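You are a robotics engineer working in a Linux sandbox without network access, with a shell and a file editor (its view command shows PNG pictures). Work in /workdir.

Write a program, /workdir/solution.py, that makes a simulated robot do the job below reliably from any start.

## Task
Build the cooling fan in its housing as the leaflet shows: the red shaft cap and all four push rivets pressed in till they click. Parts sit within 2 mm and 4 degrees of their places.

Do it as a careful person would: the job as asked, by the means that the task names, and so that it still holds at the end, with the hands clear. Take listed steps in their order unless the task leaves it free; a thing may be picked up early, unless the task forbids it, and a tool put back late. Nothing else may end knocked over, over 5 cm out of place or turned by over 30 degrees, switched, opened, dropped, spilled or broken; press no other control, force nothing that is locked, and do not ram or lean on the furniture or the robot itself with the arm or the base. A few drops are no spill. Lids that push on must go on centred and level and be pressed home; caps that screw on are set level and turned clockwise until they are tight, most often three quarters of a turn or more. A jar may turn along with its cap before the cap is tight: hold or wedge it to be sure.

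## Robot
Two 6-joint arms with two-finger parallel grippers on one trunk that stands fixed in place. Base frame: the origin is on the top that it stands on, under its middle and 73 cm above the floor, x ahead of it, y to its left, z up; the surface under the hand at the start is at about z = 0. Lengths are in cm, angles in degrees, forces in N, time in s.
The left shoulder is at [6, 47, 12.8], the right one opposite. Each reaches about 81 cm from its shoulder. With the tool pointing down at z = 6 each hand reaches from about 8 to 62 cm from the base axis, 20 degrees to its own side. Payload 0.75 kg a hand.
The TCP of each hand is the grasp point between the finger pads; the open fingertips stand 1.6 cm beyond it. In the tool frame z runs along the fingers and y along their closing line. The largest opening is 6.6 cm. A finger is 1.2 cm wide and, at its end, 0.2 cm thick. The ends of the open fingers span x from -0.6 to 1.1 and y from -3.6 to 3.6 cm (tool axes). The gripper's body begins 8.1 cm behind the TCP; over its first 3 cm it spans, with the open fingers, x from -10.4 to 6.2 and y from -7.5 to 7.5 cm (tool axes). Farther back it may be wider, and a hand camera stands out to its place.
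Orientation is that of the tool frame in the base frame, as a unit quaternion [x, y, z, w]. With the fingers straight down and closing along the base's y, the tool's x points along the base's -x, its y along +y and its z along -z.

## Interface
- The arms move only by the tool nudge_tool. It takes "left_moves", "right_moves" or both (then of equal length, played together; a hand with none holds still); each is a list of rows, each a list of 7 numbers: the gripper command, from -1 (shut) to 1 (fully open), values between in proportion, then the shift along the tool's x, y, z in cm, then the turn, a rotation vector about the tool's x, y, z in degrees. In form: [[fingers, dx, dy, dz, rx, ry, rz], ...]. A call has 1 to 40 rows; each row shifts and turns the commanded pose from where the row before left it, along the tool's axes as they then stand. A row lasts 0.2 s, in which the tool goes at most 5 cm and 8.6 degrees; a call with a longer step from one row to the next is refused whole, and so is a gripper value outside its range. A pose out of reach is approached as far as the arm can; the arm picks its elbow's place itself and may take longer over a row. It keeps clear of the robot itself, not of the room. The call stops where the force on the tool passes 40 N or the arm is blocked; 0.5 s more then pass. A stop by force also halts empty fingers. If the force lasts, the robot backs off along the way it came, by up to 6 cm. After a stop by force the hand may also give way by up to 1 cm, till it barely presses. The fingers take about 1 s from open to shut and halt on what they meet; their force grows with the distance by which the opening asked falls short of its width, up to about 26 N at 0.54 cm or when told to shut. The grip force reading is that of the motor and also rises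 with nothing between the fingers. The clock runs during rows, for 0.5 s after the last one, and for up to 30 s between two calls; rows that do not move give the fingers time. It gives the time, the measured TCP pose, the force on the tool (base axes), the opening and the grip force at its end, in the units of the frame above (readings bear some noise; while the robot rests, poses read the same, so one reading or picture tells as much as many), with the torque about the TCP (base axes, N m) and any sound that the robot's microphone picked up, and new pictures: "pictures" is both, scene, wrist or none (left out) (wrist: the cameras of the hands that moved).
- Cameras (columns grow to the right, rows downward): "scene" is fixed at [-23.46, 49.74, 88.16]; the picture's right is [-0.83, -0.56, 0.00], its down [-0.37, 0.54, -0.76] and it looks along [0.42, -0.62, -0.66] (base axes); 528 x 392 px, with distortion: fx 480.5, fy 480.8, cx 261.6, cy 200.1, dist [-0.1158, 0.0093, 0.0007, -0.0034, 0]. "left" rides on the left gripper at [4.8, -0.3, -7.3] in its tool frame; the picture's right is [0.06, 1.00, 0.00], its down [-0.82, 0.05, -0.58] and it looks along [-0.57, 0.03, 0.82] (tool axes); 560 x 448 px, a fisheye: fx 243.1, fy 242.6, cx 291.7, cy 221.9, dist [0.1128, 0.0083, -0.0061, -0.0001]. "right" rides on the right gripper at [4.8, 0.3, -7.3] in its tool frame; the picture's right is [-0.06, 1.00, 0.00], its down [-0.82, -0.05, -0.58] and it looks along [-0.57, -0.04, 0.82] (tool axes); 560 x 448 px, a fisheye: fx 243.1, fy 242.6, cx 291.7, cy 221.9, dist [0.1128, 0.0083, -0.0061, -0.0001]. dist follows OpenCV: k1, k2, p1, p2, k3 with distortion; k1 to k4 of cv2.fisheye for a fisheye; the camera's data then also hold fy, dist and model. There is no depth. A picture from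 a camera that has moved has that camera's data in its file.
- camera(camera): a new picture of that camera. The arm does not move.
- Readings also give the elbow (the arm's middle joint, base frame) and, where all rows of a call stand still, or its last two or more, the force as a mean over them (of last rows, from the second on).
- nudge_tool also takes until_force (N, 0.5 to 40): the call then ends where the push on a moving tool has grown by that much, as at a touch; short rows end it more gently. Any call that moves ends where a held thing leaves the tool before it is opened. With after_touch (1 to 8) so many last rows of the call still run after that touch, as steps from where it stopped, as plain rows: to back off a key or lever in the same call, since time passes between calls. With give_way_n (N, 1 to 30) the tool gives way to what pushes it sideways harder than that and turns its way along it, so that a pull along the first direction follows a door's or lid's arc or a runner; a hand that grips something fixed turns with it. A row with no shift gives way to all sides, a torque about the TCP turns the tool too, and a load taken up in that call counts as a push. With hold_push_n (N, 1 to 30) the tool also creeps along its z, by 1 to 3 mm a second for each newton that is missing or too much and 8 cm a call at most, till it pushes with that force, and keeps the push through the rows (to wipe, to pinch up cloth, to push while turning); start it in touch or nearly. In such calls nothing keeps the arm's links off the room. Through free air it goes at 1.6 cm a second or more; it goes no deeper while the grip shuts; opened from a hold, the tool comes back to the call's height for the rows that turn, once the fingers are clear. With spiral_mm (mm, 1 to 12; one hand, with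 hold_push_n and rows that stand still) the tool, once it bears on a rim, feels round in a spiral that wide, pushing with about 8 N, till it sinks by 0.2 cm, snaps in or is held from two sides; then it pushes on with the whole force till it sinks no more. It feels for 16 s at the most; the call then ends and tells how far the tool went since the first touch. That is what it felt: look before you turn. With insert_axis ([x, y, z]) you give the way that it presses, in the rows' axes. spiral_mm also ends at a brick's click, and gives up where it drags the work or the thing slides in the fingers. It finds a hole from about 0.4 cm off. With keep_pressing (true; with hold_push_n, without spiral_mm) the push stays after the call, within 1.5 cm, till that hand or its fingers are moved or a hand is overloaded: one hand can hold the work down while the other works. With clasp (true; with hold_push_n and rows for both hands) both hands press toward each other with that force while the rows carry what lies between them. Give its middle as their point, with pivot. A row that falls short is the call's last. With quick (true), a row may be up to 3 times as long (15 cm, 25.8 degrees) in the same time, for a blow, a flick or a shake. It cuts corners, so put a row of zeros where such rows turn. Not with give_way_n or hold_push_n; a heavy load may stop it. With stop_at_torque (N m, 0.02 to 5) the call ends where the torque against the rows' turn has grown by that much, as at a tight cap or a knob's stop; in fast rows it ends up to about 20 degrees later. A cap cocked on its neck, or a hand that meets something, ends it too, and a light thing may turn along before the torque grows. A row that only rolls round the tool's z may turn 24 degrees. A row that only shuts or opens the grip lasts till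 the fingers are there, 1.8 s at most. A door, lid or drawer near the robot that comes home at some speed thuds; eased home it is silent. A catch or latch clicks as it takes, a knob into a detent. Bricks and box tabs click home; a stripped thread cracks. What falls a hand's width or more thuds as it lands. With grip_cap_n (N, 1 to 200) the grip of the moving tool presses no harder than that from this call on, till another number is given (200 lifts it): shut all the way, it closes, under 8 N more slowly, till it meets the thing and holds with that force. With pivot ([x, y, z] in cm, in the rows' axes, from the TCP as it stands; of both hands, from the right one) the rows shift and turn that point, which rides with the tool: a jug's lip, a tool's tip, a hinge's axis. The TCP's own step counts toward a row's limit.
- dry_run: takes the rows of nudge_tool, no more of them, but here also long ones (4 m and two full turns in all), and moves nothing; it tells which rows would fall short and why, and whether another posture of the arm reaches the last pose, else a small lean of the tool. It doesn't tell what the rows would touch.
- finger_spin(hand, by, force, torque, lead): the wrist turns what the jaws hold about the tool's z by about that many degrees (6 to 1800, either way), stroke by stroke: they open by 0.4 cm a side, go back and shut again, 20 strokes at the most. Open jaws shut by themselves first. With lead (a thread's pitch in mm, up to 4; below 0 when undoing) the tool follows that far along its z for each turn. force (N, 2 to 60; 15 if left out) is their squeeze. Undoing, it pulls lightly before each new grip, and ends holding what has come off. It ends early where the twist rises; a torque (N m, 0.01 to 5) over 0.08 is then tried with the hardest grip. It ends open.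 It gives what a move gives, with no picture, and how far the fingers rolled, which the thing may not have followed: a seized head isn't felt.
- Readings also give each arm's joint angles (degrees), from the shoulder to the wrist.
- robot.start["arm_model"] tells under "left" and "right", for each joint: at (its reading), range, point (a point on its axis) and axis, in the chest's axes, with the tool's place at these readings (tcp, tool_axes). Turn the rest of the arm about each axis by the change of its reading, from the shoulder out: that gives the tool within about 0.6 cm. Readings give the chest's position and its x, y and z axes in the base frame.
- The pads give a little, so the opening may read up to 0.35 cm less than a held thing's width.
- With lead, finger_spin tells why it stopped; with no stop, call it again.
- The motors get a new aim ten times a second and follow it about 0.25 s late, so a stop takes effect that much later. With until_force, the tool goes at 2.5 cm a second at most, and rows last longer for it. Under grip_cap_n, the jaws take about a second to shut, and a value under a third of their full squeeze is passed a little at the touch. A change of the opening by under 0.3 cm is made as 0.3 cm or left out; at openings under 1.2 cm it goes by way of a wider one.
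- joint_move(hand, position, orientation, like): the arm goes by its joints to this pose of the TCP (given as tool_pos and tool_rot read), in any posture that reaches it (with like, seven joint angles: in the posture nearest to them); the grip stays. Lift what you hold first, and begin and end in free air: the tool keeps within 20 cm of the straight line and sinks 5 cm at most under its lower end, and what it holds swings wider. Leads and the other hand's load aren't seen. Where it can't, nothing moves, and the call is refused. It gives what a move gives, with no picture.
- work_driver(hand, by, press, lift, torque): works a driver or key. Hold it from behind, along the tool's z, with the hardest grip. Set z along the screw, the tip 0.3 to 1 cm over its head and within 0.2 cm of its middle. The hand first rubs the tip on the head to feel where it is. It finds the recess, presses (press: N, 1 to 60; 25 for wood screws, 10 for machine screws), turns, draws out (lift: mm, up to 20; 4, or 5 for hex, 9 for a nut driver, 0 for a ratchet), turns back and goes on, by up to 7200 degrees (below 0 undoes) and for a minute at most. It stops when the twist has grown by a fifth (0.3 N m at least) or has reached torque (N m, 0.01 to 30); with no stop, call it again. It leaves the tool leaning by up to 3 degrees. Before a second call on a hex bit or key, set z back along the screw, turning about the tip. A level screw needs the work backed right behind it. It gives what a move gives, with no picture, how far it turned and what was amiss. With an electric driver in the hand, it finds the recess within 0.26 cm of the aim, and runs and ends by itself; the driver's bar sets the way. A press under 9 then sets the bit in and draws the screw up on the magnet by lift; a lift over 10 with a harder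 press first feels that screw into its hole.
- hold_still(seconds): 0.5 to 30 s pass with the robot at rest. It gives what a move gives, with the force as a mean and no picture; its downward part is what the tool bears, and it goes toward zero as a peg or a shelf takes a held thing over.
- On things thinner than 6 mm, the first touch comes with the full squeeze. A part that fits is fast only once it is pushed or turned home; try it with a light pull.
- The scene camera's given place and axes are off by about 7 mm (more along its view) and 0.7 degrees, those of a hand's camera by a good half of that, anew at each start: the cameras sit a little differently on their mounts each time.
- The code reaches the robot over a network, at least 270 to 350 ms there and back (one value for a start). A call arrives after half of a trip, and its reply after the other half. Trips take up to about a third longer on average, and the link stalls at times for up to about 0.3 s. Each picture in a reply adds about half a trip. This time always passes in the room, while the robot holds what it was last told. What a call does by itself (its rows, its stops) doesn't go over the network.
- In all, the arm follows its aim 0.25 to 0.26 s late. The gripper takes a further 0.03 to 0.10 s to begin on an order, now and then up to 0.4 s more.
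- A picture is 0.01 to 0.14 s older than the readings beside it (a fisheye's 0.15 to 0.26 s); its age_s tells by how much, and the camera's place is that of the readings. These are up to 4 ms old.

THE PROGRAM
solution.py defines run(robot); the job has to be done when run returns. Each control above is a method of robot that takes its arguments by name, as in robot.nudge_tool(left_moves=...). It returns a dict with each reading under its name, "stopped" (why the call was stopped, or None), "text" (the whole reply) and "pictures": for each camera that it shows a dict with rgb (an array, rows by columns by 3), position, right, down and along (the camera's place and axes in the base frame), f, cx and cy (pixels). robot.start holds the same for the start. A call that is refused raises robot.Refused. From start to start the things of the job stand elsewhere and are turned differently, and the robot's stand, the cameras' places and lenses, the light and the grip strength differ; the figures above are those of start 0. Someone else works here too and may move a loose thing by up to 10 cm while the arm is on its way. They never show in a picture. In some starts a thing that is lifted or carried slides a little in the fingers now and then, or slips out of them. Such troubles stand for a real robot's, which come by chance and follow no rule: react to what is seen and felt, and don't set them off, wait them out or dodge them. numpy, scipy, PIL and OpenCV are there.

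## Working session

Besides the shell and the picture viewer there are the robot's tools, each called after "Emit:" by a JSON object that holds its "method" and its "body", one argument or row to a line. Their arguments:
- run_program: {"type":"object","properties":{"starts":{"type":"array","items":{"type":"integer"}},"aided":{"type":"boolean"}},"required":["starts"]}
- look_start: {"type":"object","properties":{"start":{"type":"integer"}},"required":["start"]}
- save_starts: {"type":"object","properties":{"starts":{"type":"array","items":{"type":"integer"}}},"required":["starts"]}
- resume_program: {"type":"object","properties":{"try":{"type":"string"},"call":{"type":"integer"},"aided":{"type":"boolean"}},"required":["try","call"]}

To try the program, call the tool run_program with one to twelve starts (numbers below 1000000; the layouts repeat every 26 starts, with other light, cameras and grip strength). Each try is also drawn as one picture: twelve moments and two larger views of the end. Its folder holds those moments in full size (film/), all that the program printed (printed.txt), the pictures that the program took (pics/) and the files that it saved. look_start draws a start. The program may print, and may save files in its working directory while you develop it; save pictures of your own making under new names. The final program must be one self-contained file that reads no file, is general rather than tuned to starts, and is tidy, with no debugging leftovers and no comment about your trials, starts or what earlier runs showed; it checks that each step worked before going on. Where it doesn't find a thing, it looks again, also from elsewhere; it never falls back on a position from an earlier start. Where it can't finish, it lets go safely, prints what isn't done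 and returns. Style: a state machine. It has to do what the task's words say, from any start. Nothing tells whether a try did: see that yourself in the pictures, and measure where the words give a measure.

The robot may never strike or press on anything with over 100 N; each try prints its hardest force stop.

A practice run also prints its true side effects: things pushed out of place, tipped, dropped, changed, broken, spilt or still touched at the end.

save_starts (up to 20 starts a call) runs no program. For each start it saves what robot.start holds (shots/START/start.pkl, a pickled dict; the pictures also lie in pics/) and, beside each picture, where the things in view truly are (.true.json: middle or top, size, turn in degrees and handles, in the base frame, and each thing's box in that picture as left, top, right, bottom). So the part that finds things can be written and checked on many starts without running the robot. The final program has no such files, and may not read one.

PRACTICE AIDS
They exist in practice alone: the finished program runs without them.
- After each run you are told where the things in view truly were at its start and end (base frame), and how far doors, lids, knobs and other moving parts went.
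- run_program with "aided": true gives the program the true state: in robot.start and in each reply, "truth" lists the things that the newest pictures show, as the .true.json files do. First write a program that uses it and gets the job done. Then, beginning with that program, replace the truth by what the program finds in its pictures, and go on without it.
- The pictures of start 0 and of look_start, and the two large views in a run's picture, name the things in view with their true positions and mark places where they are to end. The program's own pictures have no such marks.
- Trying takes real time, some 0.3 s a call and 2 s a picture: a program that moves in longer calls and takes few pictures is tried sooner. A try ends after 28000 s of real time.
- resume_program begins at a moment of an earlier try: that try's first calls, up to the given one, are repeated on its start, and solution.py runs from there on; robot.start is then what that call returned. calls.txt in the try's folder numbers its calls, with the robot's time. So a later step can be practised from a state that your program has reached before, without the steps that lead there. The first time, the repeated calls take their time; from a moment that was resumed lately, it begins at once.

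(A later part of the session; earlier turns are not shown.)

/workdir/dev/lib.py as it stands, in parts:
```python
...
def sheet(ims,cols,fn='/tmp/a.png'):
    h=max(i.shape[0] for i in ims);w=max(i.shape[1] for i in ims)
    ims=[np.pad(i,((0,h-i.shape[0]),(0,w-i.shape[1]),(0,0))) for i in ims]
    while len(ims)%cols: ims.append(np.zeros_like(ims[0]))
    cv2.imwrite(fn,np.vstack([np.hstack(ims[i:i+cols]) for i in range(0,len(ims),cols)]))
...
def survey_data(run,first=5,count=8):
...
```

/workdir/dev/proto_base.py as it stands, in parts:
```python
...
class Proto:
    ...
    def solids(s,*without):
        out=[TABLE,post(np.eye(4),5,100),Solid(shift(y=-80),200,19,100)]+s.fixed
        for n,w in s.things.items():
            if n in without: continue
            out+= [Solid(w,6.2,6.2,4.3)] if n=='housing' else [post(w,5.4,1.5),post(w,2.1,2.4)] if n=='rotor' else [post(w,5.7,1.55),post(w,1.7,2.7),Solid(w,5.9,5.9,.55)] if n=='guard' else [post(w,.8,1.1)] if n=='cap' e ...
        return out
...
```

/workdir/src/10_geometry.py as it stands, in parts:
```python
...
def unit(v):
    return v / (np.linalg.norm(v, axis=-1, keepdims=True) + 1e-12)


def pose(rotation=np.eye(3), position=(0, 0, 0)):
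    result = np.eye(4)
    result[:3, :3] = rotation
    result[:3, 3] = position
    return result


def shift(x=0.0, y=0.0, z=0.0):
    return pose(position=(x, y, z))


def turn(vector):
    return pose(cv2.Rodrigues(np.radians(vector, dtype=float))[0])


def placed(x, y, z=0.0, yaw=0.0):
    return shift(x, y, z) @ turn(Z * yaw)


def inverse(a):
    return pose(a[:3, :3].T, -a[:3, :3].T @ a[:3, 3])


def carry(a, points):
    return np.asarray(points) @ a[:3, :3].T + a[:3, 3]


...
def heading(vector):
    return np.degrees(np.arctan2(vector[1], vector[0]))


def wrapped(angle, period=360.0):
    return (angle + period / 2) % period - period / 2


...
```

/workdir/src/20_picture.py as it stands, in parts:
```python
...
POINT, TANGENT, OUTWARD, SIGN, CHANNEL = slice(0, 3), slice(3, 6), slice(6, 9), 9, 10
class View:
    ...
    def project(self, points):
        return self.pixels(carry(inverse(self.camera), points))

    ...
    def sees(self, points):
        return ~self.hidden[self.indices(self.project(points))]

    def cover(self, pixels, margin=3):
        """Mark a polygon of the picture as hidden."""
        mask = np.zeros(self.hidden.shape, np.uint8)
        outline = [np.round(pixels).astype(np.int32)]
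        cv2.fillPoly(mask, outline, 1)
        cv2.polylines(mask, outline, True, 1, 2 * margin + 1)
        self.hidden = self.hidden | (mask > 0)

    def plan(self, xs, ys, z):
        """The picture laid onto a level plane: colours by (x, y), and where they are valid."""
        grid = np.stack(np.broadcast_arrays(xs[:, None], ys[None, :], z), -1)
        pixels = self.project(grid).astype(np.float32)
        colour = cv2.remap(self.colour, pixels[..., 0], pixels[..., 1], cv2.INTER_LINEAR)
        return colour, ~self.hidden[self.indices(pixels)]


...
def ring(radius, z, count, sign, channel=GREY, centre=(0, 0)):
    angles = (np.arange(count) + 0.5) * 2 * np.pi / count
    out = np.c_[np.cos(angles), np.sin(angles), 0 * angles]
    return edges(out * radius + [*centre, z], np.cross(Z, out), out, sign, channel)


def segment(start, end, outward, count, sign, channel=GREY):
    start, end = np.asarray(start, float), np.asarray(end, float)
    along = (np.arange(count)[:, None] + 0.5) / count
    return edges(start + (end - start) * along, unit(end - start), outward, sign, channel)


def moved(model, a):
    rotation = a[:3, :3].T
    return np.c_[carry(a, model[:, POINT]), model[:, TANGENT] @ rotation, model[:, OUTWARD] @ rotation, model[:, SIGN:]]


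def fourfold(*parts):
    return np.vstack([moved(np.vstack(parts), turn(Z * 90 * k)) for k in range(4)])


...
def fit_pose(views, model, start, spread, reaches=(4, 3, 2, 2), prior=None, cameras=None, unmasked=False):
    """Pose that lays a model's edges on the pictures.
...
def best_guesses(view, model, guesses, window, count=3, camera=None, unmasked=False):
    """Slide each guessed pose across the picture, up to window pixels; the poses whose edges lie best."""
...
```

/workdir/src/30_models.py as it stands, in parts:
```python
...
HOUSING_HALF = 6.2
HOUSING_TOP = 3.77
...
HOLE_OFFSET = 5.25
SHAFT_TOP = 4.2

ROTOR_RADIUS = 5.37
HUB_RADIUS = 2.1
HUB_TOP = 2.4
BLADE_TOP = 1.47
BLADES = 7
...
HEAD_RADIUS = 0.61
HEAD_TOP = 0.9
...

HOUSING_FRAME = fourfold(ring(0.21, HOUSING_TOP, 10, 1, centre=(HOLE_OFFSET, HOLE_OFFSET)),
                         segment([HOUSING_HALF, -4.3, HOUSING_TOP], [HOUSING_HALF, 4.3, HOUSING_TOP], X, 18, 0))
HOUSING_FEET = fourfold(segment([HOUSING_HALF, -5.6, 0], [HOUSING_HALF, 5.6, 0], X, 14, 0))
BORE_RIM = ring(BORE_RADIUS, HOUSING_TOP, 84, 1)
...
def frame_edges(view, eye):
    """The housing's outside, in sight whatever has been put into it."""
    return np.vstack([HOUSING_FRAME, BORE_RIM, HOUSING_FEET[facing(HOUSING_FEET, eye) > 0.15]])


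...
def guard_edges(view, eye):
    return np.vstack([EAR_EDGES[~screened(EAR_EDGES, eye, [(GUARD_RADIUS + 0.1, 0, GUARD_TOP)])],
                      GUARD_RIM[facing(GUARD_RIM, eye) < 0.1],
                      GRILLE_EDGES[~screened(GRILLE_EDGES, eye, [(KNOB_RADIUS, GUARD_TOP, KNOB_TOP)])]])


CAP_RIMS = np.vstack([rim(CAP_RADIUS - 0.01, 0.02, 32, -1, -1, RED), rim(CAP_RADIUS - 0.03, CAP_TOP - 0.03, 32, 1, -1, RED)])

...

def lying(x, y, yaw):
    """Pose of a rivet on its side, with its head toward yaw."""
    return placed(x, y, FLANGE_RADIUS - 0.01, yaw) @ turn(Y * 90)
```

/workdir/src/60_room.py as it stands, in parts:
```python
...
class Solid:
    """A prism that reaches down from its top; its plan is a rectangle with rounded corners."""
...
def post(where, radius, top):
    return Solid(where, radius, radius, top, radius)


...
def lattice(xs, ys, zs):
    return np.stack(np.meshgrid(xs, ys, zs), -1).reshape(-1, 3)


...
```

View /tmp/a.png

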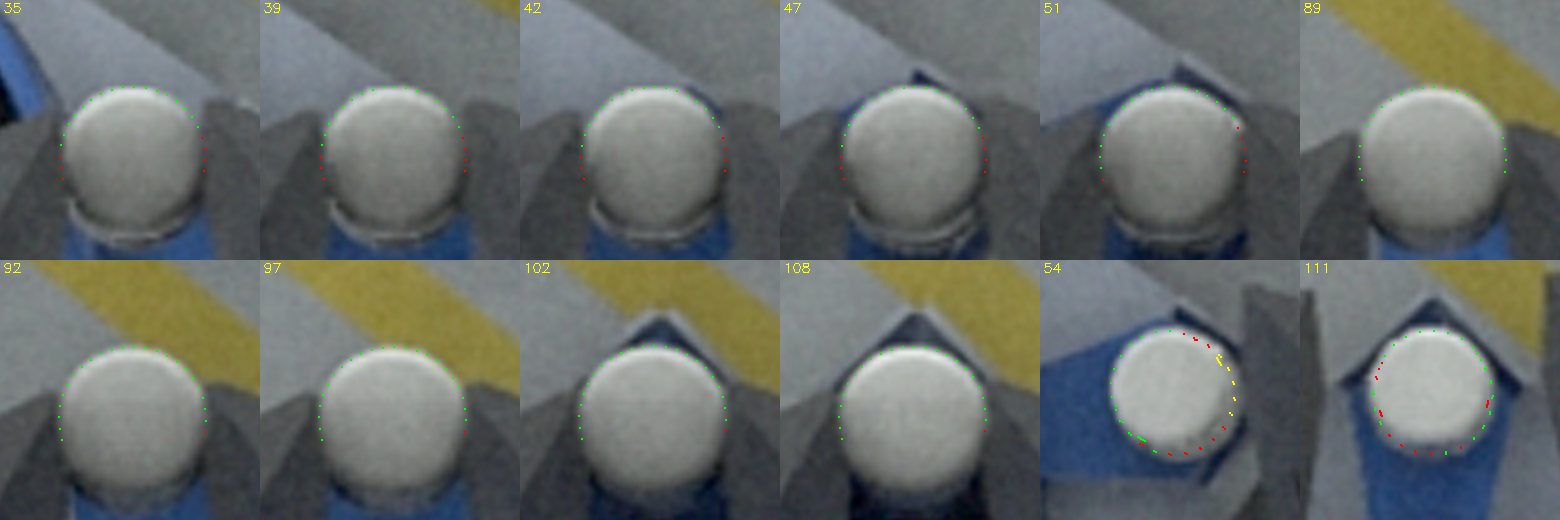

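```bash
cd /workdir && python - <<'EOF'
p='src/30_models.py'; s=open(p).read()
s=s.replace('''SHAFT_TOP = 4.2
''','''SHAFT_TOP = 4.2
ROTOR_SEAT = 1.0                            # heights of the parts' undersides in the finished fan
CAP_SEAT = 3.55
GUARD_SEAT = 3.48
RIVET_SEAT = 4.05
''')
s=s.replace('''HOUSING_FRAME = fourfold(ring(0.21, HOUSING_TOP, 10, 1, centre=(HOLE_OFFSET, HOLE_OFFSET)),
                         segment([HOUSING_HALF, -4.3, HOUSING_TOP], [HOUSING_HALF, 4.3, HOUSING_TOP], X, 18, 0))
''','''HOUSING_SIDES = fourfold(segment([HOUSING_HALF, -4.3, HOUSING_TOP], [HOUSING_HALF, 4.3, HOUSING_TOP], X, 18, 0))
HOUSING_HOLES = fourfold(ring(0.21, HOUSING_TOP, 10, 1, centre=(HOLE_OFFSET, HOLE_OFFSET)))
''')
s=s.replace("np.vstack([HOUSING_FRAME, BORE_RIM,","np.vstack([HOUSING_SIDES, HOUSING_HOLES, BORE_RIM,")
s=s.replace('''CAP_RIMS =''','''def guarded_edges(view, eye):
    """The housing with the guard on it."""
    return moved(guard_edges(view, eye - Z * GUARD_SEAT), shift(z=GUARD_SEAT))


CAP_RIMS =''')
s=s.replace('''def lying(''','''HEAD_FACE = ring(HEAD_RADIUS - 0.03, HEAD_TOP - 0.03, 40, -1)


def head_edges(view, eye):
    """The far rim of an upright rivet's head, which stands out against whatever is behind it."""
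    return HEAD_FACE[HEAD_FACE[:, OUTWARD] @ unit(eye * [1, 1, 0]) < 0.3]


def lying(''')
open(p,'w').write(s)
EOF
cat > src/70_plan.py <<'EOF'


# ---------------------------------------------------------------------------
# Finding things on the table
# ---------------------------------------------------------------------------

CELL = 0.15
PLAN_XS = np.arange(0, 62, CELL)
PLAN_YS = np.arange(-57, 55, CELL)
BOARD_WIDTH = 42.0
BOARD_HEIGHT = 29.7
BOARD_SLOPE = 63.4


def overlook(view, points):
    """How well a view shows points: best from near by and straight above."""
    ray = view.camera[:3, 3] - points
    distance = np.linalg.norm(ray, axis=-1)
    return (np.maximum(ray[..., 2], 0) / distance) ** 12 * (25 / distance) ** 4


def best_views(views, point, count):
    return sorted(views, key=lambda view: -overlook(view, point) * view.sees(point))[:count]


def conceal(view, corners):
    """Mark what a convex body with these corners hides in a view."""
    corners = np.asarray(corners)
    points = np.linspace(corners[:, None], corners[None], 9).reshape(-1, 3)
    pixels = np.clip(view.project(points), -300, 900).astype(np.float32)
    view.cover(cv2.convexHull(pixels)[:, 0], 1)


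def blurred(image, width):
    return cv2.GaussianBlur(image, (0, 0), width / CELL)


def cell_position(row, column):
    return np.array([PLAN_XS[0] + CELL * row, PLAN_YS[0] + CELL * column])


class Plan:
    """The table from above, pieced together from views."""

    def __init__(self, views, z=0.6):
        self.grid = np.stack(np.broadcast_arrays(PLAN_XS[:, None], PLAN_YS[None, :], z), -1)
        total, weight = 0, 0
        for view in views:
            colour, clear = view.plan(self.grid)
            share = clear * overlook(view, self.grid)
            total, weight = total + colour * share[..., None], weight + share
        self.seen = weight > 1e-7
        colour = np.where(self.seen[..., None], total / np.maximum(weight, 1e-7)[..., None], 1).astype(np.float32)
        red, green, blue = np.moveaxis(colour, -1, 0)
        level = colour.mean(-1)
        self.darkness = -np.log(level + 0.1)
        self.whiteness = np.log(colour.min(-1) + 0.1)
        self.blueness = (blue - red) / (level + 0.3)
        self.redness = (red - np.maximum(green, blue)) / (level + 0.3)

    def outside(self, solids, margin):
        """Cells that were seen and lie clear of the solids."""
        clear = self.seen.copy()
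        for solid in solids:
            clear &= solid.distance(self.grid) > margin
        return clear

    def spots(self, feature, radius, around, solids, count):
        """Places where a feature, over a disc, most exceeds its values on a circle round it."""
        soft = blurred(feature, 0.15 * around)
        angles = np.radians(np.arange(0, 360, 30))
        steps = np.round(around / CELL * np.c_[np.cos(angles), np.sin(angles)]).astype(int)
        surround = np.sort([np.roll(soft, step, (0, 1)) for step in steps], axis=0)[-4]
        score = np.where(self.outside(solids, 0.3), blurred(feature, radius / 2) - surround, 0)
        peaks = np.argwhere((score == ndimage.maximum_filter(score, int(2 * around / CELL))) & (score > 0.04))
        return [cell_position(*peak) for peak in sorted(peaks, key=lambda peak: -score[tuple(peak)])[:count]]

    def boards(self):
        """Poses of the leaflets' lower edges: long straight steps from the table up to warm white paper."""
        paper = blurred(np.clip(-self.blueness, -0.1, 0.1) * 4 - np.clip(self.darkness, -0.5, 0.1), 0.2)
        reach = int(0.45 / CELL)
        step = np.tanh((np.roll(paper, -reach, 0) - np.roll(paper, reach, 0)) / 0.25)
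        step *= ndimage.minimum_filter(self.seen, 4 * reach)
        found = []
        for _ in range(2):
            options = []
            for slant in np.tan(np.radians(np.arange(-14, 14.1, 0.5))):
                shear = np.array([[1, 0, 0], [-slant, 1, slant * len(PLAN_YS) / 2]])
                sheared = cv2.warpAffine(step, shear, step.shape[::-1], flags=cv2.INTER_LINEAR | cv2.WARP_INVERSE_MAP)
                score = ndimage.uniform_filter1d(sheared - 0.3, int(BOARD_WIDTH / CELL), axis=1, mode="constant", cval=-0.3)
                row, column = np.unravel_index(score.argmax(), score.shape)
                options.append((score.max(), *cell_position(shear[1] @ [column, row, 1], column), slant))
            score, x, y, slant = max(options)
            if score < 0:
                break
            found.append(placed(x - 0.3, y, 0, np.degrees(np.arctan(slant))))
            step[:, np.abs(PLAN_YS - y) < BOARD_WIDTH / 2 + 1] = 0
        return found

    def boxes(self, solids):
        """Solids round the dark things not yet known, taken to be about half as high as they are wide."""
        clear = self.outside(solids, 0.9)
        dark = (self.darkness > np.median(self.darkness[clear]) + 0.4) & clear
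        dark = cv2.morphologyEx(dark.astype(np.uint8), cv2.MORPH_OPEN, np.ones((11, 11)))
        found = []
        for outline in cv2.findContours(dark, cv2.RETR_EXTERNAL, cv2.CHAIN_APPROX_SIMPLE)[0]:
            middle, size, angle = cv2.minAreaRect(outline[..., ::-1].copy())
            half = np.array(size) * CELL / 2
            found.append(Solid(placed(*cell_position(*middle), 0, angle), *half, min(0.9 * half.min(), 5.5)))
        return found


def board_face(foot):
    """Pose of the middle of a leaflet, with z out of its printed side."""
    return foot @ turn(Y * -BOARD_SLOPE) @ shift(BOARD_HEIGHT / 2)


def search(views, model, guesses, window, spread, reaches=(4, 3, 2, 2)):
    """The best fit near any of the guessed poses, which share the height that the thing should be at."""
    starts = best_guesses(views[0], model, guesses, window)
    fits = [fit_pose(views, model, start, spread, reaches, pose(start[:3, :3], [*start[:2, 3], guesses[0][2, 3]]))
            for start in starts]
    return max(fits, key=lambda fit: fit.matched * fit.share)
EOF
python - <<'EOF'
p='/workdir/src/20_picture.py'; s=open(p).read()
a=s.index("    def plan(self"); b=s.index("        pixels = self.project(grid)")
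s=s[:a]+'''    def plan(self, grid):
        """The colours at a grid of points, and which of the points are in sight."""
'''+s[b:]
open(p,'w').write(s)
EOF
cat > /tmp/d3.py <<'EOF'
exec(open('/workdir/dev/lib.py').read())
ims=[]
for run in sys.argv[1:]:
    c,views,T=survey_data(run); views=views[4:]; t0=time.time(); P=Plan(views); print(run,'%.1f'%(time.time()-t0))
    B=P.boards(); print(' boards',[(b[:2,3],heading(b[:3,0]).round(1)) for b in B],[(carry(w@turn(Z*90),[-9.65,0,0])[:2],t['yaw']+90) for n,w,t in T if 'leaflet' in n],'%.1f'%(time.time()-t0))
    S=[Solid(board_face(b),14.8,21,0) for b in B]+[post(np.eye(4),5,100),post(shift(6,-47),11,10)]; known=[]
    def near(p,name): return min(np.linalg.norm(w[:2,3]-p[:2]) for n,w,t in T if n==name)
    for name,feat,r,ar,model,turns,z,mk in (('fan housing',P.darkness,5,7.5,housing_edges,range(0,90,6),3,lambda w:Solid(w,6.2,6.2,3.8)),('fan rotor',P.darkness,4.5,6.5,rotor_edges,range(0,52,6),1,lambda w:post(w,5.4,2.4)),('finger guard',P.blueness,5,7.5,guard_edges,range(0,90,6),1,lambda w:post(w,7.5,2.7))):
        line=' '+name; fits=[]
        for p in P.spots(feat,r,ar,S,5):
            f=search(best_views(views,np.r_[p,z],2),model,[placed(*p,0,a) for a in turns],16,(1,1,.15,.5,.5,10)); fits.append(f); line+=' | %.1f>%.1f %d %.2f'%(near(p,name),near(f.pose[:2,3],name),f.matched,f.share)
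        print(line,'%.1f'%(time.time()-t0)); f=max(fits,key=lambda f:f.share*f.matched); known.append(mk(f.pose))
        if 'housing' in name: H=f.pose
    boxes=P.boxes(S+known); print(' boxes',[(inverse(b.to_local)[:2,3].round(1),b.core.round(1),round(b.top,1)) for b in boxes])
    for v in views:
        conceal(v,carry(H,lattice([-6.2,6.2],[-6.2,6.2],[0,3.8])))
        for b in B: conceal(v,carry(board_face(b),lattice([-14.8,14.8],[-21,21],[0])))
    P2=Plan(views); SS=S+known+boxes
    for name,feat,r,ar,model,g in (('shaft cap',P2.redness,.7,1.5,cap_edges,lambda p:[placed(*p)]),('push rivet',P2.whiteness,.5,1.3,rivet_edges,lambda p:[lying(*p,a)@shift(z=-.3) for a in range(0,360,20)])):
        line=' '+name
        for p in P2.spots(feat,r,ar,SS,3 if 'cap' in name else 8):
            f=search(best_views(views,np.r_[p,.6],3),model,g(p),5,(1,1,.1,1,1,15),(3,2,2)); 
            dy=min((np.linalg.norm(w[:2,3]-p),wrapped(heading(f.pose[:3,2])+180-t['yaw'])) for n,w,t in T if n==name)
            line+=' | %.1f %d %.2f y%d'%(dy[0],f.matched,f.share,dy[1])
        print(line,'%.1f'%(time.time()-t0))
    im=cv2.cvtColor(np.clip(np.exp(P2.whiteness)*160,0,255).astype(np.uint8),cv2.COLOR_GRAY2BGR); im[~P2.outside(SS,0)&P2.seen,2]=255; ims.append(im[::-1,::-1])
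sheet(ims,2)
EOF
python /tmp/d3.py 014_start1 014_start6 014_start13 014_start24 | sed 's/array//g; s/np.float64//g'
```

```text
014_start1 0.5
 boards [(([52.05, 30.15]), (0.0)), (([ 50.33, -34.35]), (4.0))] [(([ 50.55, -34.5 ]), 4.0), (([52.63, 30.08]), 0.0)] 0.7
 fan housing | 69.9>60.6 64 0.37 | 15.6>14.4 88 0.22 | 51.4>49.0 89 0.38 | 32.3>32.3 140 0.31 | 32.9>34.0 98 0.27 1.2
 fan rotor | 86.0>74.9 66 0.40 | 72.2>73.5 83 0.41 | 0.8>0.1 295 0.92 | 36.0>35.4 110 0.37 | 16.3>16.8 62 0.17 1.5
 finger guard | 0.3>0.1 482 0.92 | 28.0>28.5 93 0.25 | 93.6>89.1 123 0.26 | 66.7>72.5 120 0.25 | 67.1>64.5 72 0.19 2.0
 boxes [(([43.5, 44.4]), ([0.9, 1.2]), (0.8)), (([43.6, 49.5]), ([2.2, 2. ]), (1.8)), (([42.4, 53.8]), ([1. , 1.3]), (0.9)), (([38.4, 38.1]), ([0.8, 1. ]), (0.7)), (([38.6, 27.7]), ([6.7, 3.5]), (3.2)), (([35.8, 42.1]), ([0.8, 0.9]), (0.7)), (([37.6, -6.5]), ([2.5, 2.8]), (2.2)), (([36.4, 49.5]), ([2.2, 1.7]), (1.6)), (([35. , 39.8]), ([0.8, 0.8]), (0.7)), (([34.7, 54.2]), ([0.7, 1.1]), (0.6)), (([ 34. , -12.9]), ([1.2, 2.4]), (1.1)), (([32.5, 36.1]), ([1., 1.]), (0.9)), (([32.6, -8.8]), ([2.8, 2. ]), (1.8)), (([29.6, 53. ]), ([0.8, 0.9]), (0.7)), (([28. , 38.8]), ([1.1, 0.9]), (0.8)), (([30.8, 28.3]), ([7.3, 3.8]), (3.4)), (([28.3, 48.5]), ([1.6, 1.6]), (1.4)), (([27.8, 44.2]), ([1.4, 1.5]), (1.3)), (([35.1, 12.8]), ([ 9.8, 10.6]), 5.5), (([23.2, -7.1]), ([0.9, 1. ]), (0.8)), (([ 24.5, -15. ]), ([8.2, 2.3]), (2.1)), (([11.4, 45.9]), ([5. , 9.7]), (4.5))]
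 shaft cap | 0.2 95 0.72 y-104 | 27.5 20 0.15 y-125 | 26.8 37 0.28 y167 2.8
 push rivet | 37.3 96 0.48 y7 | 42.0 99 0.49 y-39 | 0.8 167 0.83 y-1 | 39.8 125 0.60 y37 | 52.7 122 0.60 y-62 | 40.8 108 0.55 y-8 | 53.6 115 0.58 y110 | 38.4 122 0.59 y35 3.5
014_start6 0.5
 boards [(([53.52, 29.4 ]), (-0.5)), (([ 50.7 , -28.65]), (0.0))] [(([ 50.61, -29.21]), 0.0), (([54.66, 28.81]), 0.0)] 0.7
 fan housing | 15.0>15.4 79 0.20 | 59.9>59.9 51 0.34 | 34.3>35.7 91 0.27 | 34.8>34.8 137 0.35 | 0.6>0.4 478 0.95 1.2
 fan rotor | 0.8>0.6 250 0.89 | 79.4>74.6 51 0.42 | 40.6>42.8 64 0.23 | 13.6>15.0 55 0.19 | 16.2>17.0 83 0.23 1.5
 finger guard | 1.3>0.7 310 0.73 | 98.2>100.5 90 0.20 | 71.8>77.0 87 0.18 | 70.0>66.6 68 0.17 | 34.0>31.7 79 0.17 2.0
 boxes [(([45.5, 49.3]), ([2. , 1.7]), (1.6)), (([44.4, 53.9]), ([1. , 1.3]), (0.9)), (([39.7, 32.9]), ([1. , 1.1]), (0.9)), (([40.9, 25.9]), ([5.2, 4. ]), (3.6)), (([38.2, 49.5]), ([2. , 1.6]), (1.5)), (([29.6, 38.5]), ([1. , 0.8]), (0.7)), (([30.3, 50.6]), ([3.4, 1.6]), (1.4)), (([32.3, 28.3]), ([7.6, 3.8]), (3.4)), (([37.1, 12.3]), ([ 9.9, 10.3]), 5.5), (([27.3, 14.3]), ([0.8, 0.8]), (0.7)), (([25.3, -6.5]), ([1.1, 2. ]), (1.0)), (([ 25.5, -17.1]), ([6.9, 2.4]), (2.2)), (([14. , 45.9]), ([4. , 9.3]), (3.6))]
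 shaft cap | 0.6 90 0.66 y-136 | 75.8 62 0.46 y-11 | 80.5 56 0.42 y-116 2.6
 push rivet | 38.2 102 0.50 y-54 | 43.1 115 0.57 y-38 | 34.1 93 0.46 y-118 | 0.8 79 0.38 y-176 | 42.6 112 0.53 y-138 | 43.1 95 0.48 y-60 | 26.6 86 0.43 y-89 | 1.0 116 0.64 y-1 3.2
014_start13 0.5
 boards [(([52.35, 34.5 ]), (0.0)), (([ 51.64, -19.8 ]), (1.5))] [(([52.92, 34.9 ]), 0.0), (([ 52.11, -19.73]), 2.0)] 0.6
 fan housing | 14.9>14.2 62 0.20 | 73.6>72.2 0 0.00 | 60.3>55.3 114 0.31 | 31.3>31.5 174 0.34 | 20.1>20.4 85 0.17 1.1
 fan rotor | 0.7>0.3 173 0.89 | 85.3>91.7 41 0.30 | 71.3>69.4 60 0.35 | 38.6>36.0 94 0.28 | 42.6>48.3 119 0.34 1.4
 finger guard | 0.9>0.3 454 0.81 | 66.6>69.1 115 0.24 | 92.0>90.3 96 0.21 | 35.8>36.2 59 0.17 | 68.0>64.1 89 0.18 1.9
 boxes [(([43.9, 53.6]), ([1.3, 1.5]), (1.1)), (([44.4, -3.1]), ([2.3, 3. ]), (2.1)), (([40.7, -9.1]), ([1.1, 2.3]), (1.0)), (([39.2, -4.9]), ([2.8, 2. ]), (1.8)), (([36.7, 53.6]), ([1.3, 1.4]), (1.1)), (([39.3, 30.3]), ([4.4, 4. ]), (3.6)), (([32.6, 39.9]), ([1.2, 1.1]), (1.0)), (([28.8, 53.3]), ([1.6, 1.3]), (1.2)), (([31. , 33.1]), ([7. , 3.5]), (3.2)), (([27.9, 48.8]), ([1.1, 1.3]), (1.0)), (([35.3, 17.3]), ([ 9.8, 10.7]), 5.5), (([24.4, -9.9]), ([8.7, 2.2]), (2.0)), (([ 8.6, 46.1]), ([ 7.1, 10.5]), 5.5)]
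 shaft cap | 0.3 92 0.69 y69 | 31.7 44 0.33 y92 | 64.6 56 0.42 y123 2.6
 push rivet | 34.6 115 0.57 y-139 | 38.8 121 0.60 y-141 | 43.2 113 0.57 y160 | 0.6 82 0.40 y-167 | 12.1 77 0.38 y71 | 25.6 83 0.41 y-151 | 14.9 73 0.36 y-136 | 39.8 112 0.54 y-109 3.2
014_start24 0.4
 boards [(([ 49.19, -23.7 ]), (4.5)), (([51.44, 34.65]), (0.5))] [(([ 49.87, -23.39]), 4.0), (([51.67, 35.61]), 0.0)] 0.6
 fan housing | 57.8>53.9 108 0.28 | 14.6>13.6 51 0.14 | 33.6>33.6 132 0.26 | 32.4>34.1 57 0.18 | 16.4>17.0 54 0.11 1.0
 fan rotor | 78.7>68.9 104 0.33 | 0.2>0.4 235 0.80 | 64.6>67.8 58 0.31 | 38.7>41.2 61 0.26 | 16.6>17.2 56 0.16 1.3
 finger guard | 0.8>0.4 496 0.87 | 66.0>71.8 76 0.16 | 90.9>87.3 123 0.27 | 63.2>60.7 106 0.21 | 47.7>49.1 53 0.13 1.8
 boxes [(([42.8, 53.8]), ([1.1, 1.5]), (1.0)), (([40.6, 29.8]), ([0.8, 0.8]), (0.7)), (([36.9, 30.7]), ([4.3, 1.5]), (1.4)), (([36.7, -0. ]), ([2. , 2.2]), (1.8)), (([35.5, 53.8]), ([1.1, 1.4]), (1.0)), (([32.7, 39.9]), ([0.8, 0.8]), (0.7)), (([34.4, -7.1]), ([1.9, 2.5]), (1.7)), (([32., 28.]), ([1.1, 1.4]), (1.0)), (([32.3, -2.4]), ([2.7, 2. ]), (1.8)), (([27.2, 43.6]), ([0.8, 0.8]), (0.7)), (([30.1, 35.5]), ([5. , 3.7]), (3.3)), (([35.5, 21.8]), ([4.4, 9.9]), (4.0)), (([27.5, 53.5]), ([1.4, 1.6]), (1.3)), (([25.3, -3.3]), ([1.2, 0.8]), (0.7)), (([25.3, -7.8]), ([2.4, 0.8]), (0.7)), (([34.5, 12.8]), ([ 4.5, 10.5]), (4.0)), (([ 22.2, -11.6]), ([0.8, 0.8]), (0.7)), (([ 23.8, -14.6]), ([3.4, 2.3]), (2.1)), (([11.2, 45.6]), ([4.4, 9.6]), (4.0))]
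 shaft cap | 0.6 89 0.67 y-169 | 34.2 20 0.15 y-108 | 34.5 39 0.29 y107 2.5
 push rivet | 33.4 105 0.52 y-72 | 38.0 113 0.58 y-90 | 12.9 92 0.45 y-62 | 42.5 113 0.59 y-90 | 24.6 96 0.49 y-108 | 0.7 140 0.83 y0 | 25.3 89 0.44 y-148 | 30.4 100 0.51 y-102 3.1
```

View /tmp/a.png

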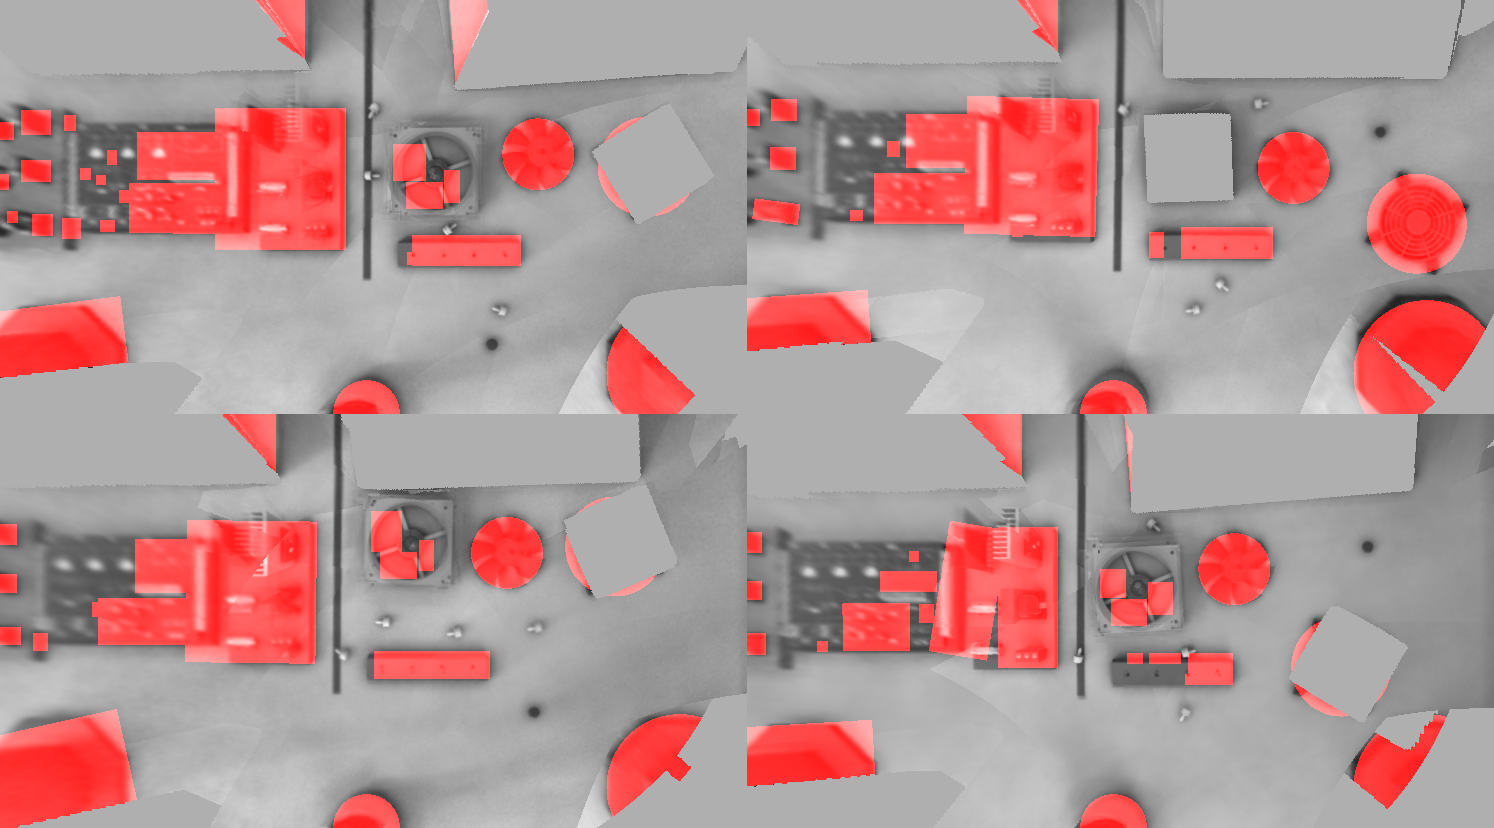

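```bash
cd /workdir && cat > /tmp/d4.py <<'EOF'
exec(open('/workdir/dev/lib.py').read())
ims=[]
for run in sys.argv[1:]:
    c,views,T=survey_data(run); views=views[4:]; P=Plan(views); w=[w for n,w,t in T if n=='rivet rack'][0]
    for dx in (-7.8,0,7.8):
        pts=carry(w,[[dx,d,0] for d in np.arange(-4,4.1,.5)]); i=np.round((pts[:,:2]-[0,-57])/CELL).astype(int); print(run[4:],dx,np.round(P.darkness[i[:,0],i[:,1]]*100).astype(int))
    print('   blue',np.round(P.blueness[i[:,0],i[:,1]]*100).astype(int))
    d=P.darkness[:380,:520]; bg=cv2.resize(ndimage.percentile_filter(d[::8,::8],30,size=17),d.shape[::-1])
    ims.append(cv2.applyColorMap(np.clip((d-bg)*320,0,255).astype(np.uint8),cv2.COLORMAP_TURBO)[::-1,::-1])
sheet(ims,2)
EOF
python /tmp/d4.py 014_start1 014_start6 014_start13 014_start24
```

```text
start1 -7.8 [-14 -11  -4   5  25  42  40  41  39  41  40  50  90  67  25  16  13]
start1 0 [-11  -9  -3   8  29  46  44  44  40  42  41  57  97  77  40  36  37]
start1 7.8 [-10  -8  -1   8  31  50  50  49  46  46  45  52  88  64  25   7   0]
   blue [0 0 0 1 2 6 7 6 6 6 5 5 4 1 0 0 0]
start6 -7.8 [-19 -17 -12  -1  22  41  41  40  39  40  40  49  93  62  27  16  10]
start6 0 [-10 -10  -9   0  11  40  42  41  41  41  41  41  90  74  41  18  15]
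start6 7.8 [-7 -7 -4  1 15 43 50 50 50 47 47 48 56 83 56 31 12]
   blue [0 0 0 0 0 3 6 6 6 6 6 6 5 2 1 1 1]
start13 -7.8 [-12  -8   0  13  30  43  41  41  41  39  39  75  60  32  10   0  -3]
start13 0 [-12  -6   0  13  31  43  43  41  41  42  41  76  74  43  12   1  -7]
start13 7.8 [-10  -5   2  18  40  48  50  47  48  46  47  59  66  43  20   4  -2]
   blue [ 0 -1 -1  0  2  5  6  5  5  5  6  5  2  0 -1 -1 -1]
start24 -7.8 [-13  -9  -5   5  39  39  38  37  37  37  37  98  92  48  25  18  11]
start24 0 [-10  -7   1  20  43  44  43  42  41  41  41  91  85  53  24  15   8]
start24 7.8 [-7 -3  3 21 51 47 47 46 45 45 46 79 63 40 23  6  0]
   blue [0 0 1 2 6 7 7 6 6 7 6 6 3 2 2 2 1]
```

View /tmp/a.png

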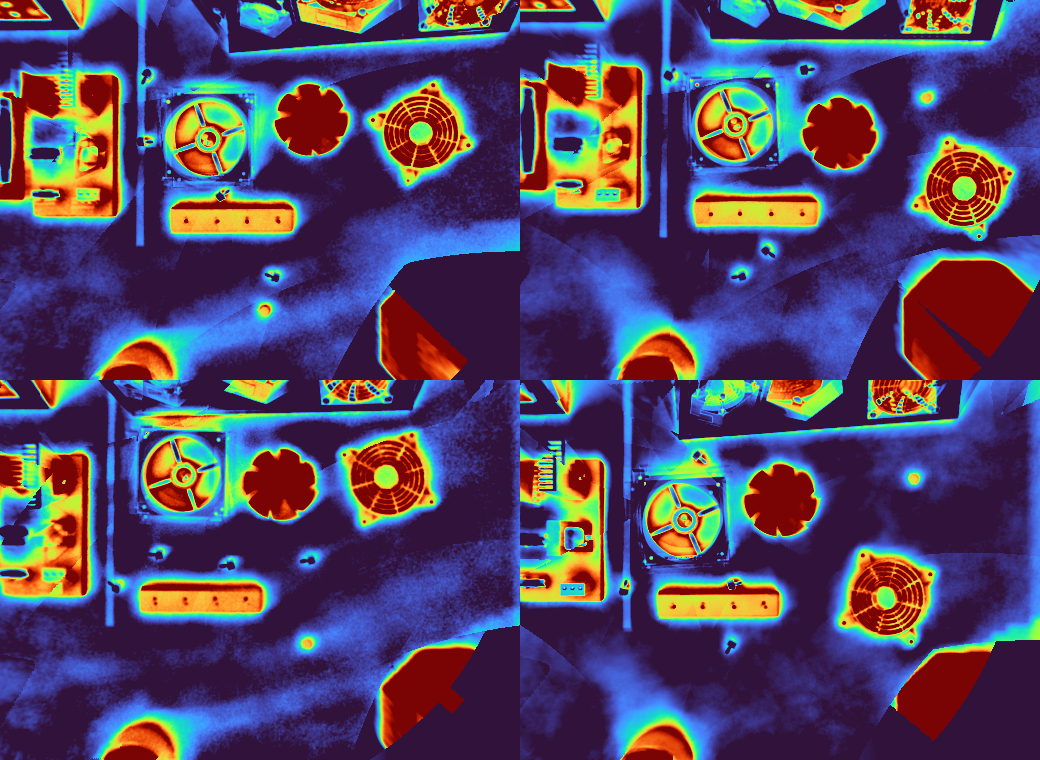

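```bash
cd /workdir && python - <<'EOF'
p='src/70_plan.py'; s=open(p).read()
s=s.replace('''BOARD_WIDTH = 42.0
''','''REACH = 72.0
BOARD_WIDTH = 42.0
''')
s=s.replace('''    def __init__(self, views, z=0.6):
''','''    def __init__(self, views, shoulder, z=0.6):
''')
s=s.replace('''        total, weight = 0, 0
''','''        self.in_reach = np.linalg.norm(self.grid[..., :2] - shoulder[:2], axis=-1) < REACH
        total, weight = 0, 0
''')
s=s.replace('''        score = np.where(self.outside(solids, 0.3), blurred''','''        score = np.where(self.outside(solids, 0.0) & self.in_reach, blurred''')
a=s.index("    def boxes("); b=s.index("        found = []\n        for outline")
s=s[:a]+'''    def boxes(self, solids):
        """Solids round the slate-grey trays and racks, taken to be about half as high as they are wide."""
        slate = (above_ground(self.darkness, 30) > 0.27) & (above_ground(blurred(self.blueness, 0.2), 50) > 0.027)
        slate &= self.outside(solids, 0.6) & (ndimage.distance_transform_edt(~self.in_reach) < 12 / CELL)
        slate = cv2.morphologyEx(slate.astype(np.uint8), cv2.MORPH_CLOSE, np.ones((5, 5)))
        slate = cv2.morphologyEx(ndimage.binary_fill_holes(slate).astype(np.uint8), cv2.MORPH_OPEN, np.ones((11, 11)))
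'''+s[b:].replace("findContours(dark","findContours(slate")
s=s.replace('''def cell_position(''','''def above_ground(image, percentile):
    """An image of the plan, less the table's own level round each cell."""
    ground = ndimage.percentile_filter(image[::10, ::10], percentile, size=19)
    return image - cv2.resize(ground, image.shape[::-1])


def cell_position(''')
open(p,'w').write(s)
p='/tmp/d3.py'; s=open(p).read()
s=s.replace("Plan(views)","Plan(views,ARM.shoulder)").replace("('fan housing',P.darkness,5,7.5,","('fan housing',P.redness,2.2,3.5,").replace("np.r_[p,.6],3)","np.r_[p,.6],1)").replace("(inverse(b.to_local)[:2,3].round(1),b.core.round(1),round(b.top,1))","'%.1f %.1f %.1f %.1f'%(*inverse(b.to_local)[:2,3],*b.core)").replace("P.spots(feat,r,ar,S,5)","P.spots(feat,r,ar,S,3)")
open(p,'w').write(s)
EOF
python /tmp/d3.py 014_start1 014_start6 014_start13 014_start24 | sed 's/array//g; s/np.float64//g' | grep -v boards
```

```text
014_start1 0.4
 fan housing | 19.7>19.8 132 0.26 | 26.2>24.9 77 0.31 | 26.9>26.1 36 0.10 0.9
 fan rotor | 0.8>0.1 295 0.92 | 36.0>35.4 110 0.37 | 41.6>44.3 74 0.30 1.1
 finger guard | 0.3>0.1 482 0.92 | 27.8>28.5 93 0.25 | 48.4>46.6 65 0.15 1.4
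 boxes ['61.0 -56.2 0.8 1.0', '40.0 9.6 6.3 5.5', '29.6 15.1 0.8 0.8', '35.7 26.9 6.5 7.8', '25.6 14.9 0.8 1.0', '24.0 -14.0 9.2 1.9']
 shaft cap | 0.2 32 0.73 y-86 | 26.8 13 0.30 y-133 | 25.8 18 0.39 y26 2.0
 push rivet | 22.0 43 0.61 y-66 | 0.8 59 0.84 y-2 | 5.4 35 0.46 y-90 | 1.0 58 0.84 y0 | 6.4 30 0.49 y-176 | 0.8 34 0.50 y86 | 8.2 41 0.55 y-149 | 8.8 28 0.38 y169 2.4
014_start6 0.4
 fan housing | 26.4>24.4 109 0.27 | 21.1>20.5 103 0.24 | 28.5>29.2 63 0.12 0.8
 fan rotor | 0.8>0.6 250 0.89 | 40.9>43.7 74 0.26 | 13.6>15.0 55 0.19 1.0
 finger guard | 1.3>0.7 310 0.73 | 34.0>31.7 82 0.18 | 52.9>54.9 69 0.15 1.3
 boxes ['61.2 -52.4 1.2 0.8', '38.3 4.5 1.9 8.7', '37.3 26.5 6.5 7.9', '29.8 12.1 4.0 3.3', '25.1 -14.6 9.2 1.9']
 shaft cap | 0.6 46 1.00 y-98 | 47.5 17 0.39 y58 | 27.8 13 0.30 y-22 1.9
 push rivet | 26.3 38 0.55 y-124 | 0.8 35 0.51 y-171 | 14.8 45 0.62 y14 | 10.9 30 0.48 y129 | 12.3 38 0.51 y161 | 1.0 50 0.86 y0 | 8.9 39 0.53 y-37 | 0.7 78 0.95 y-1 2.3
014_start13 0.4
 fan housing | 24.3>23.3 113 0.26 | 31.7>31.7 35 0.09 | 0.5>0.3 489 0.93 0.9
 fan rotor | 0.7>0.3 173 0.89 | 17.8>18.3 106 0.30 | 43.2>43.6 80 0.24 1.1
 finger guard | 0.9>0.3 454 0.81 | 35.8>36.2 59 0.17 1.3
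 boxes ['59.6 11.1 1.5 2.3', '40.0 28.1 2.3 3.8', '36.9 18.3 3.0 1.9', '30.3 17.8 3.5 1.8', '31.2 29.4 4.0 3.0', '35.7 9.4 9.9 2.1', '25.9 18.1 2.3 1.3', '24.0 -9.5 9.4 1.9']
 shaft cap | 0.3 34 0.76 y-25 | 39.7 18 0.41 y-49 | 37.8 21 0.48 y-110 2.0
 push rivet | 14.1 40 0.60 y-157 | 17.5 22 0.54 y-80 | 16.1 37 0.55 y-160 | 0.6 25 0.46 y36 | 16.7 37 0.54 y-137 | 0.9 48 0.71 y0 | 0.7 45 0.73 y0 | 30.7 25 0.33 y17 2.5
014_start24 0.4
 fan housing | 19.0>18.5 75 0.16 | 35.0>35.1 58 0.11 | 16.9>17.7 91 0.23 0.9
 fan rotor | 0.2>0.4 235 0.80 | 38.6>41.2 67 0.29 | 16.6>17.2 56 0.16 1.1
 finger guard | 0.8>0.4 496 0.87 | 47.7>49.1 53 0.13 1.3
 boxes ['41.6 17.2 0.8 0.8', '42.0 9.9 1.5 3.0', '39.1 28.6 2.3 3.8', '28.5 20.2 0.9 0.9', '30.1 29.7 4.0 3.0', '24.8 18.3 2.5 1.1', '23.3 -9.0 2.1 9.2']
 shaft cap | 0.6 35 0.80 y-95 | 51.4 21 0.48 y-126 | 33.2 12 0.27 y107 2.0
 push rivet | 0.7 68 0.94 y0 | 8.9 36 0.50 y19 | 10.8 26 0.37 y109 | 0.9 61 0.87 y0 | 8.1 26 0.38 y47 | 9.5 38 0.51 y-125 | 0.3 59 0.84 y0 | 3.6 33 0.44 y132 2.4
```

View /tmp/a.png

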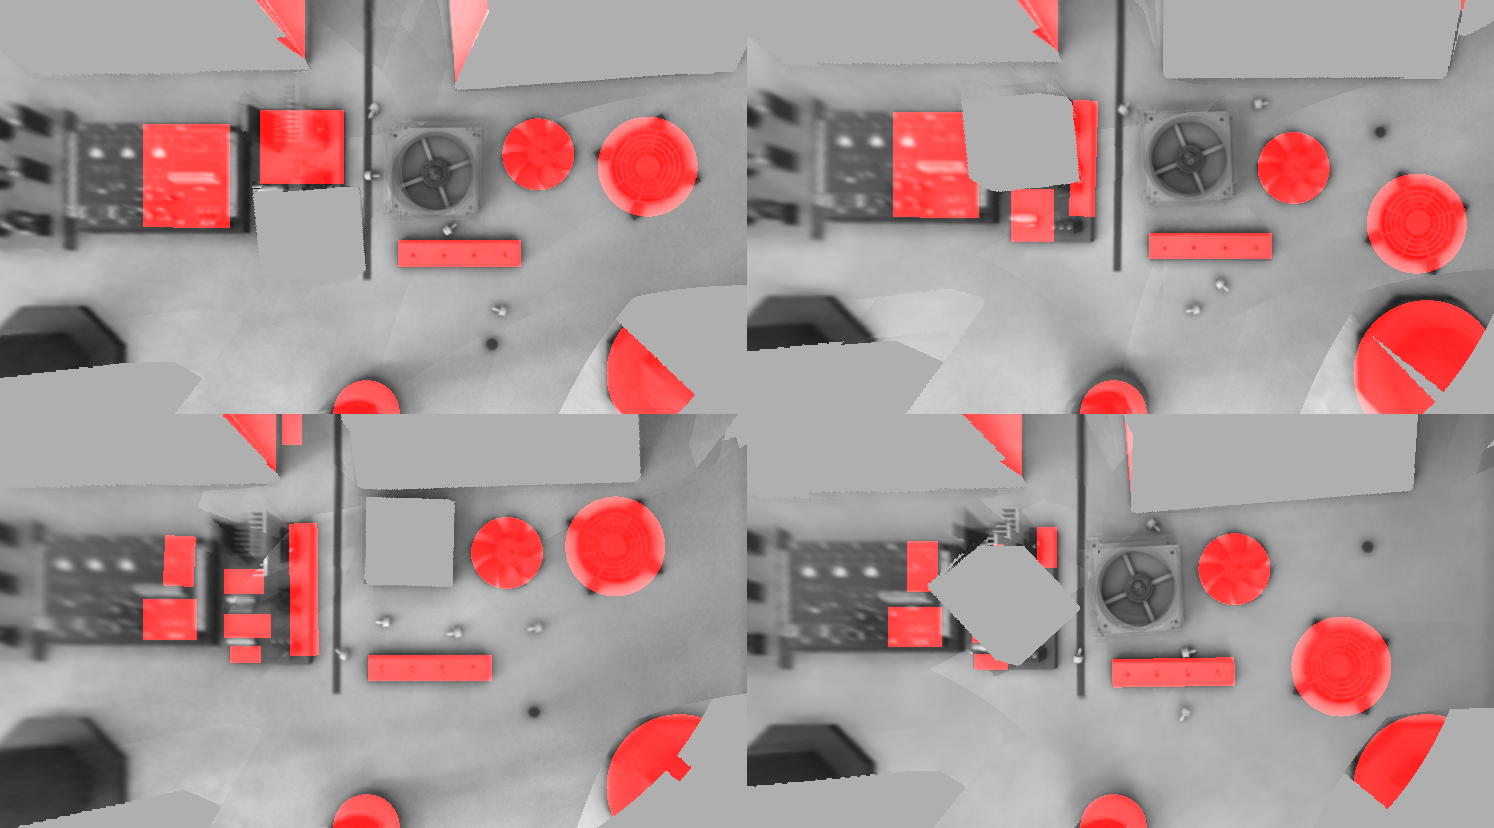

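```bash
cd /workdir && python - <<'EOF'
p='src/70_plan.py'; s=open(p).read()
a=s.index("        slate = (above_ground"); b=s.index("        found = []\n        for outline")
s=s[:a]+'''        clear = self.outside(solids, 0.8)
        ground = cv2.resize(ndimage.percentile_filter(self.darkness[::10, ::10], 30, size=19), self.darkness.shape[::-1])
        tint = blurred(self.blueness, 0.2)
        slate = clear & (self.darkness > ground + 0.27) & (tint > np.median(tint[clear & self.in_reach]) + 0.027)
        slate = slate.astype(np.uint8)
        for operation, size in ((cv2.MORPH_OPEN, 0.7), (cv2.MORPH_CLOSE, 4.0), (cv2.MORPH_OPEN, 2.2)):
            slate = cv2.morphologyEx(slate, operation, np.ones((int(size / CELL) | 1,) * 2))
'''+s[b:]
a=s.index("def above_ground"); b=s.index("def cell_position")
s=s[:a]+s[b:]
s=s.replace('''            found.append(Solid(placed(*cell_position(*middle), 0, angle), *half, min(0.9 * half.min(), 5.5)))
''','''            found.append(Solid(placed(*cell_position(*middle), 0, angle), *half, min(0.85 * half.min(), 5.5)))
''')
open(p,'w').write(s)
p='/tmp/d3.py'; s=open(p).read()
s=s.replace("P.spots(feat,r,ar,S,3)","P.spots(feat,r,ar,S,8 if 'hous' in name else 2)").replace("post(w,7.5,2.7)","post(w,8.4,2.7)")
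a=s.index("    boxes=P.boxes"); b=s.index("    for v in views:"); l=s[a:b]; s=s[:a]+s[b:]
s=s.replace("; SS=S+known+boxes\n","\n"+l.replace("P.boxes","P2.boxes")+"    SS=S+known+boxes\n")
open(p,'w').write(s)
EOF
python /tmp/d3.py 014_start1 014_start6 014_start13 014_start24 | sed 's/array//g; s/np.float64//g' | grep -v -E "boards|rotor|guard"
```

```text
014_start1 0.5
 fan housing | 19.7>19.8 132 0.26 | 26.2>24.9 77 0.31 | 26.9>26.1 36 0.10 | 0.4>0.1 464 0.89 | 18.1>17.6 135 0.32 | 26.9>26.5 97 0.23 | 10.9>11.8 75 0.23 | 16.8>15.6 87 0.19 1.5
 boxes ['40.3 49.9 2.5 5.5', '35.8 32.1 11.2 7.9', '35.0 9.7 6.4 10.6', '23.9 -14.0 2.0 9.2']
 shaft cap | 0.2 32 0.73 y-86 | 21.7 19 0.43 y88 | 53.8 14 0.31 y156 2.5
 push rivet | 22.0 43 0.61 y-66 | 0.9 59 0.84 y-2 | 1.0 58 0.84 y0 | 0.8 34 0.50 y86 | 1.7 24 0.41 y-172 | 0.5 54 0.77 y2 | 2.4 32 0.41 y99 | 22.2 34 0.47 y54 2.9
014_start6 0.4
 fan housing | 26.4>24.4 109 0.27 | 21.1>20.5 103 0.24 | 28.5>29.2 63 0.12 | 0.6>0.4 478 0.95 | 19.1>21.3 92 0.23 | 11.4>12.3 58 0.19 | 13.8>13.0 60 0.17 | 16.2>14.7 91 0.18 1.3
 boxes ['42.1 49.7 2.3 5.5', '37.3 31.7 11.3 7.9', '36.4 9.0 6.5 10.6', '25.1 -14.7 9.2 2.0']
 shaft cap | 0.6 46 1.00 y-98 | 44.2 13 0.30 y-78 | 43.7 12 0.27 y-44 2.3
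 push rivet | 26.3 38 0.55 y-124 | 0.8 35 0.51 y-171 | 1.0 50 0.86 y0 | 20.8 33 0.50 y-81 | 0.7 78 0.95 y-1 | 40.4 27 0.42 y-169 | 3.1 32 0.47 y-165 | 0.7 50 0.85 y0 2.7
014_start13 0.4
 fan housing | 24.3>23.3 113 0.26 | 31.7>31.7 35 0.09 | 0.5>0.3 489 0.93 | 21.4>22.7 122 0.29 | 11.1>12.0 92 0.26 | 11.6>12.3 82 0.19 | 22.5>21.4 70 0.15 | 14.6>14.8 72 0.28 1.3
 boxes ['60.5 11.1 1.2 1.4', '43.9 53.8 1.1 1.6', '36.5 53.9 1.0 1.4', '35.1 27.7 20.5 10.5', '24.0 -9.6 9.3 1.9', '10.3 37.5 1.3 2.4']
 shaft cap | 0.3 34 0.76 y-25 | 29.7 16 0.36 y65 | 37.4 10 0.22 y177 2.3
 push rivet | 0.6 25 0.46 y36 | 0.9 48 0.71 y0 | 0.7 45 0.73 y0 | 30.7 25 0.33 y17 | 0.6 63 0.83 y0 | 11.0 34 0.49 y-148 | 6.5 32 0.46 y-174 | 1.9 36 0.51 y161 2.7
014_start24 0.4
 fan housing | 19.0>18.5 75 0.16 | 35.0>35.1 58 0.11 | 16.9>17.7 91 0.23 | 0.3>0.3 450 0.88 | 12.4>12.3 62 0.17 | 9.1>9.7 72 0.19 | 16.2>16.3 48 0.09 1.2
 boxes ['35.8 40.5 14.4 8.6', '34.3 14.8 6.4 10.6', '23.3 -9.1 9.1 2.0']
 shaft cap | 0.6 35 0.80 y-95 | 48.1 12 0.27 y98 | 42.8 7 0.16 y124 2.3
 push rivet | 0.7 68 0.94 y0 | 0.9 61 0.87 y0 | 0.3 59 0.84 y0 | 0.3 57 0.95 y0 | 9.4 11 0.16 y47 | 51.9 7 0.23 y126 | 15.9 30 0.53 y-110 | 12.3 20 0.29 y43 2.7
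```

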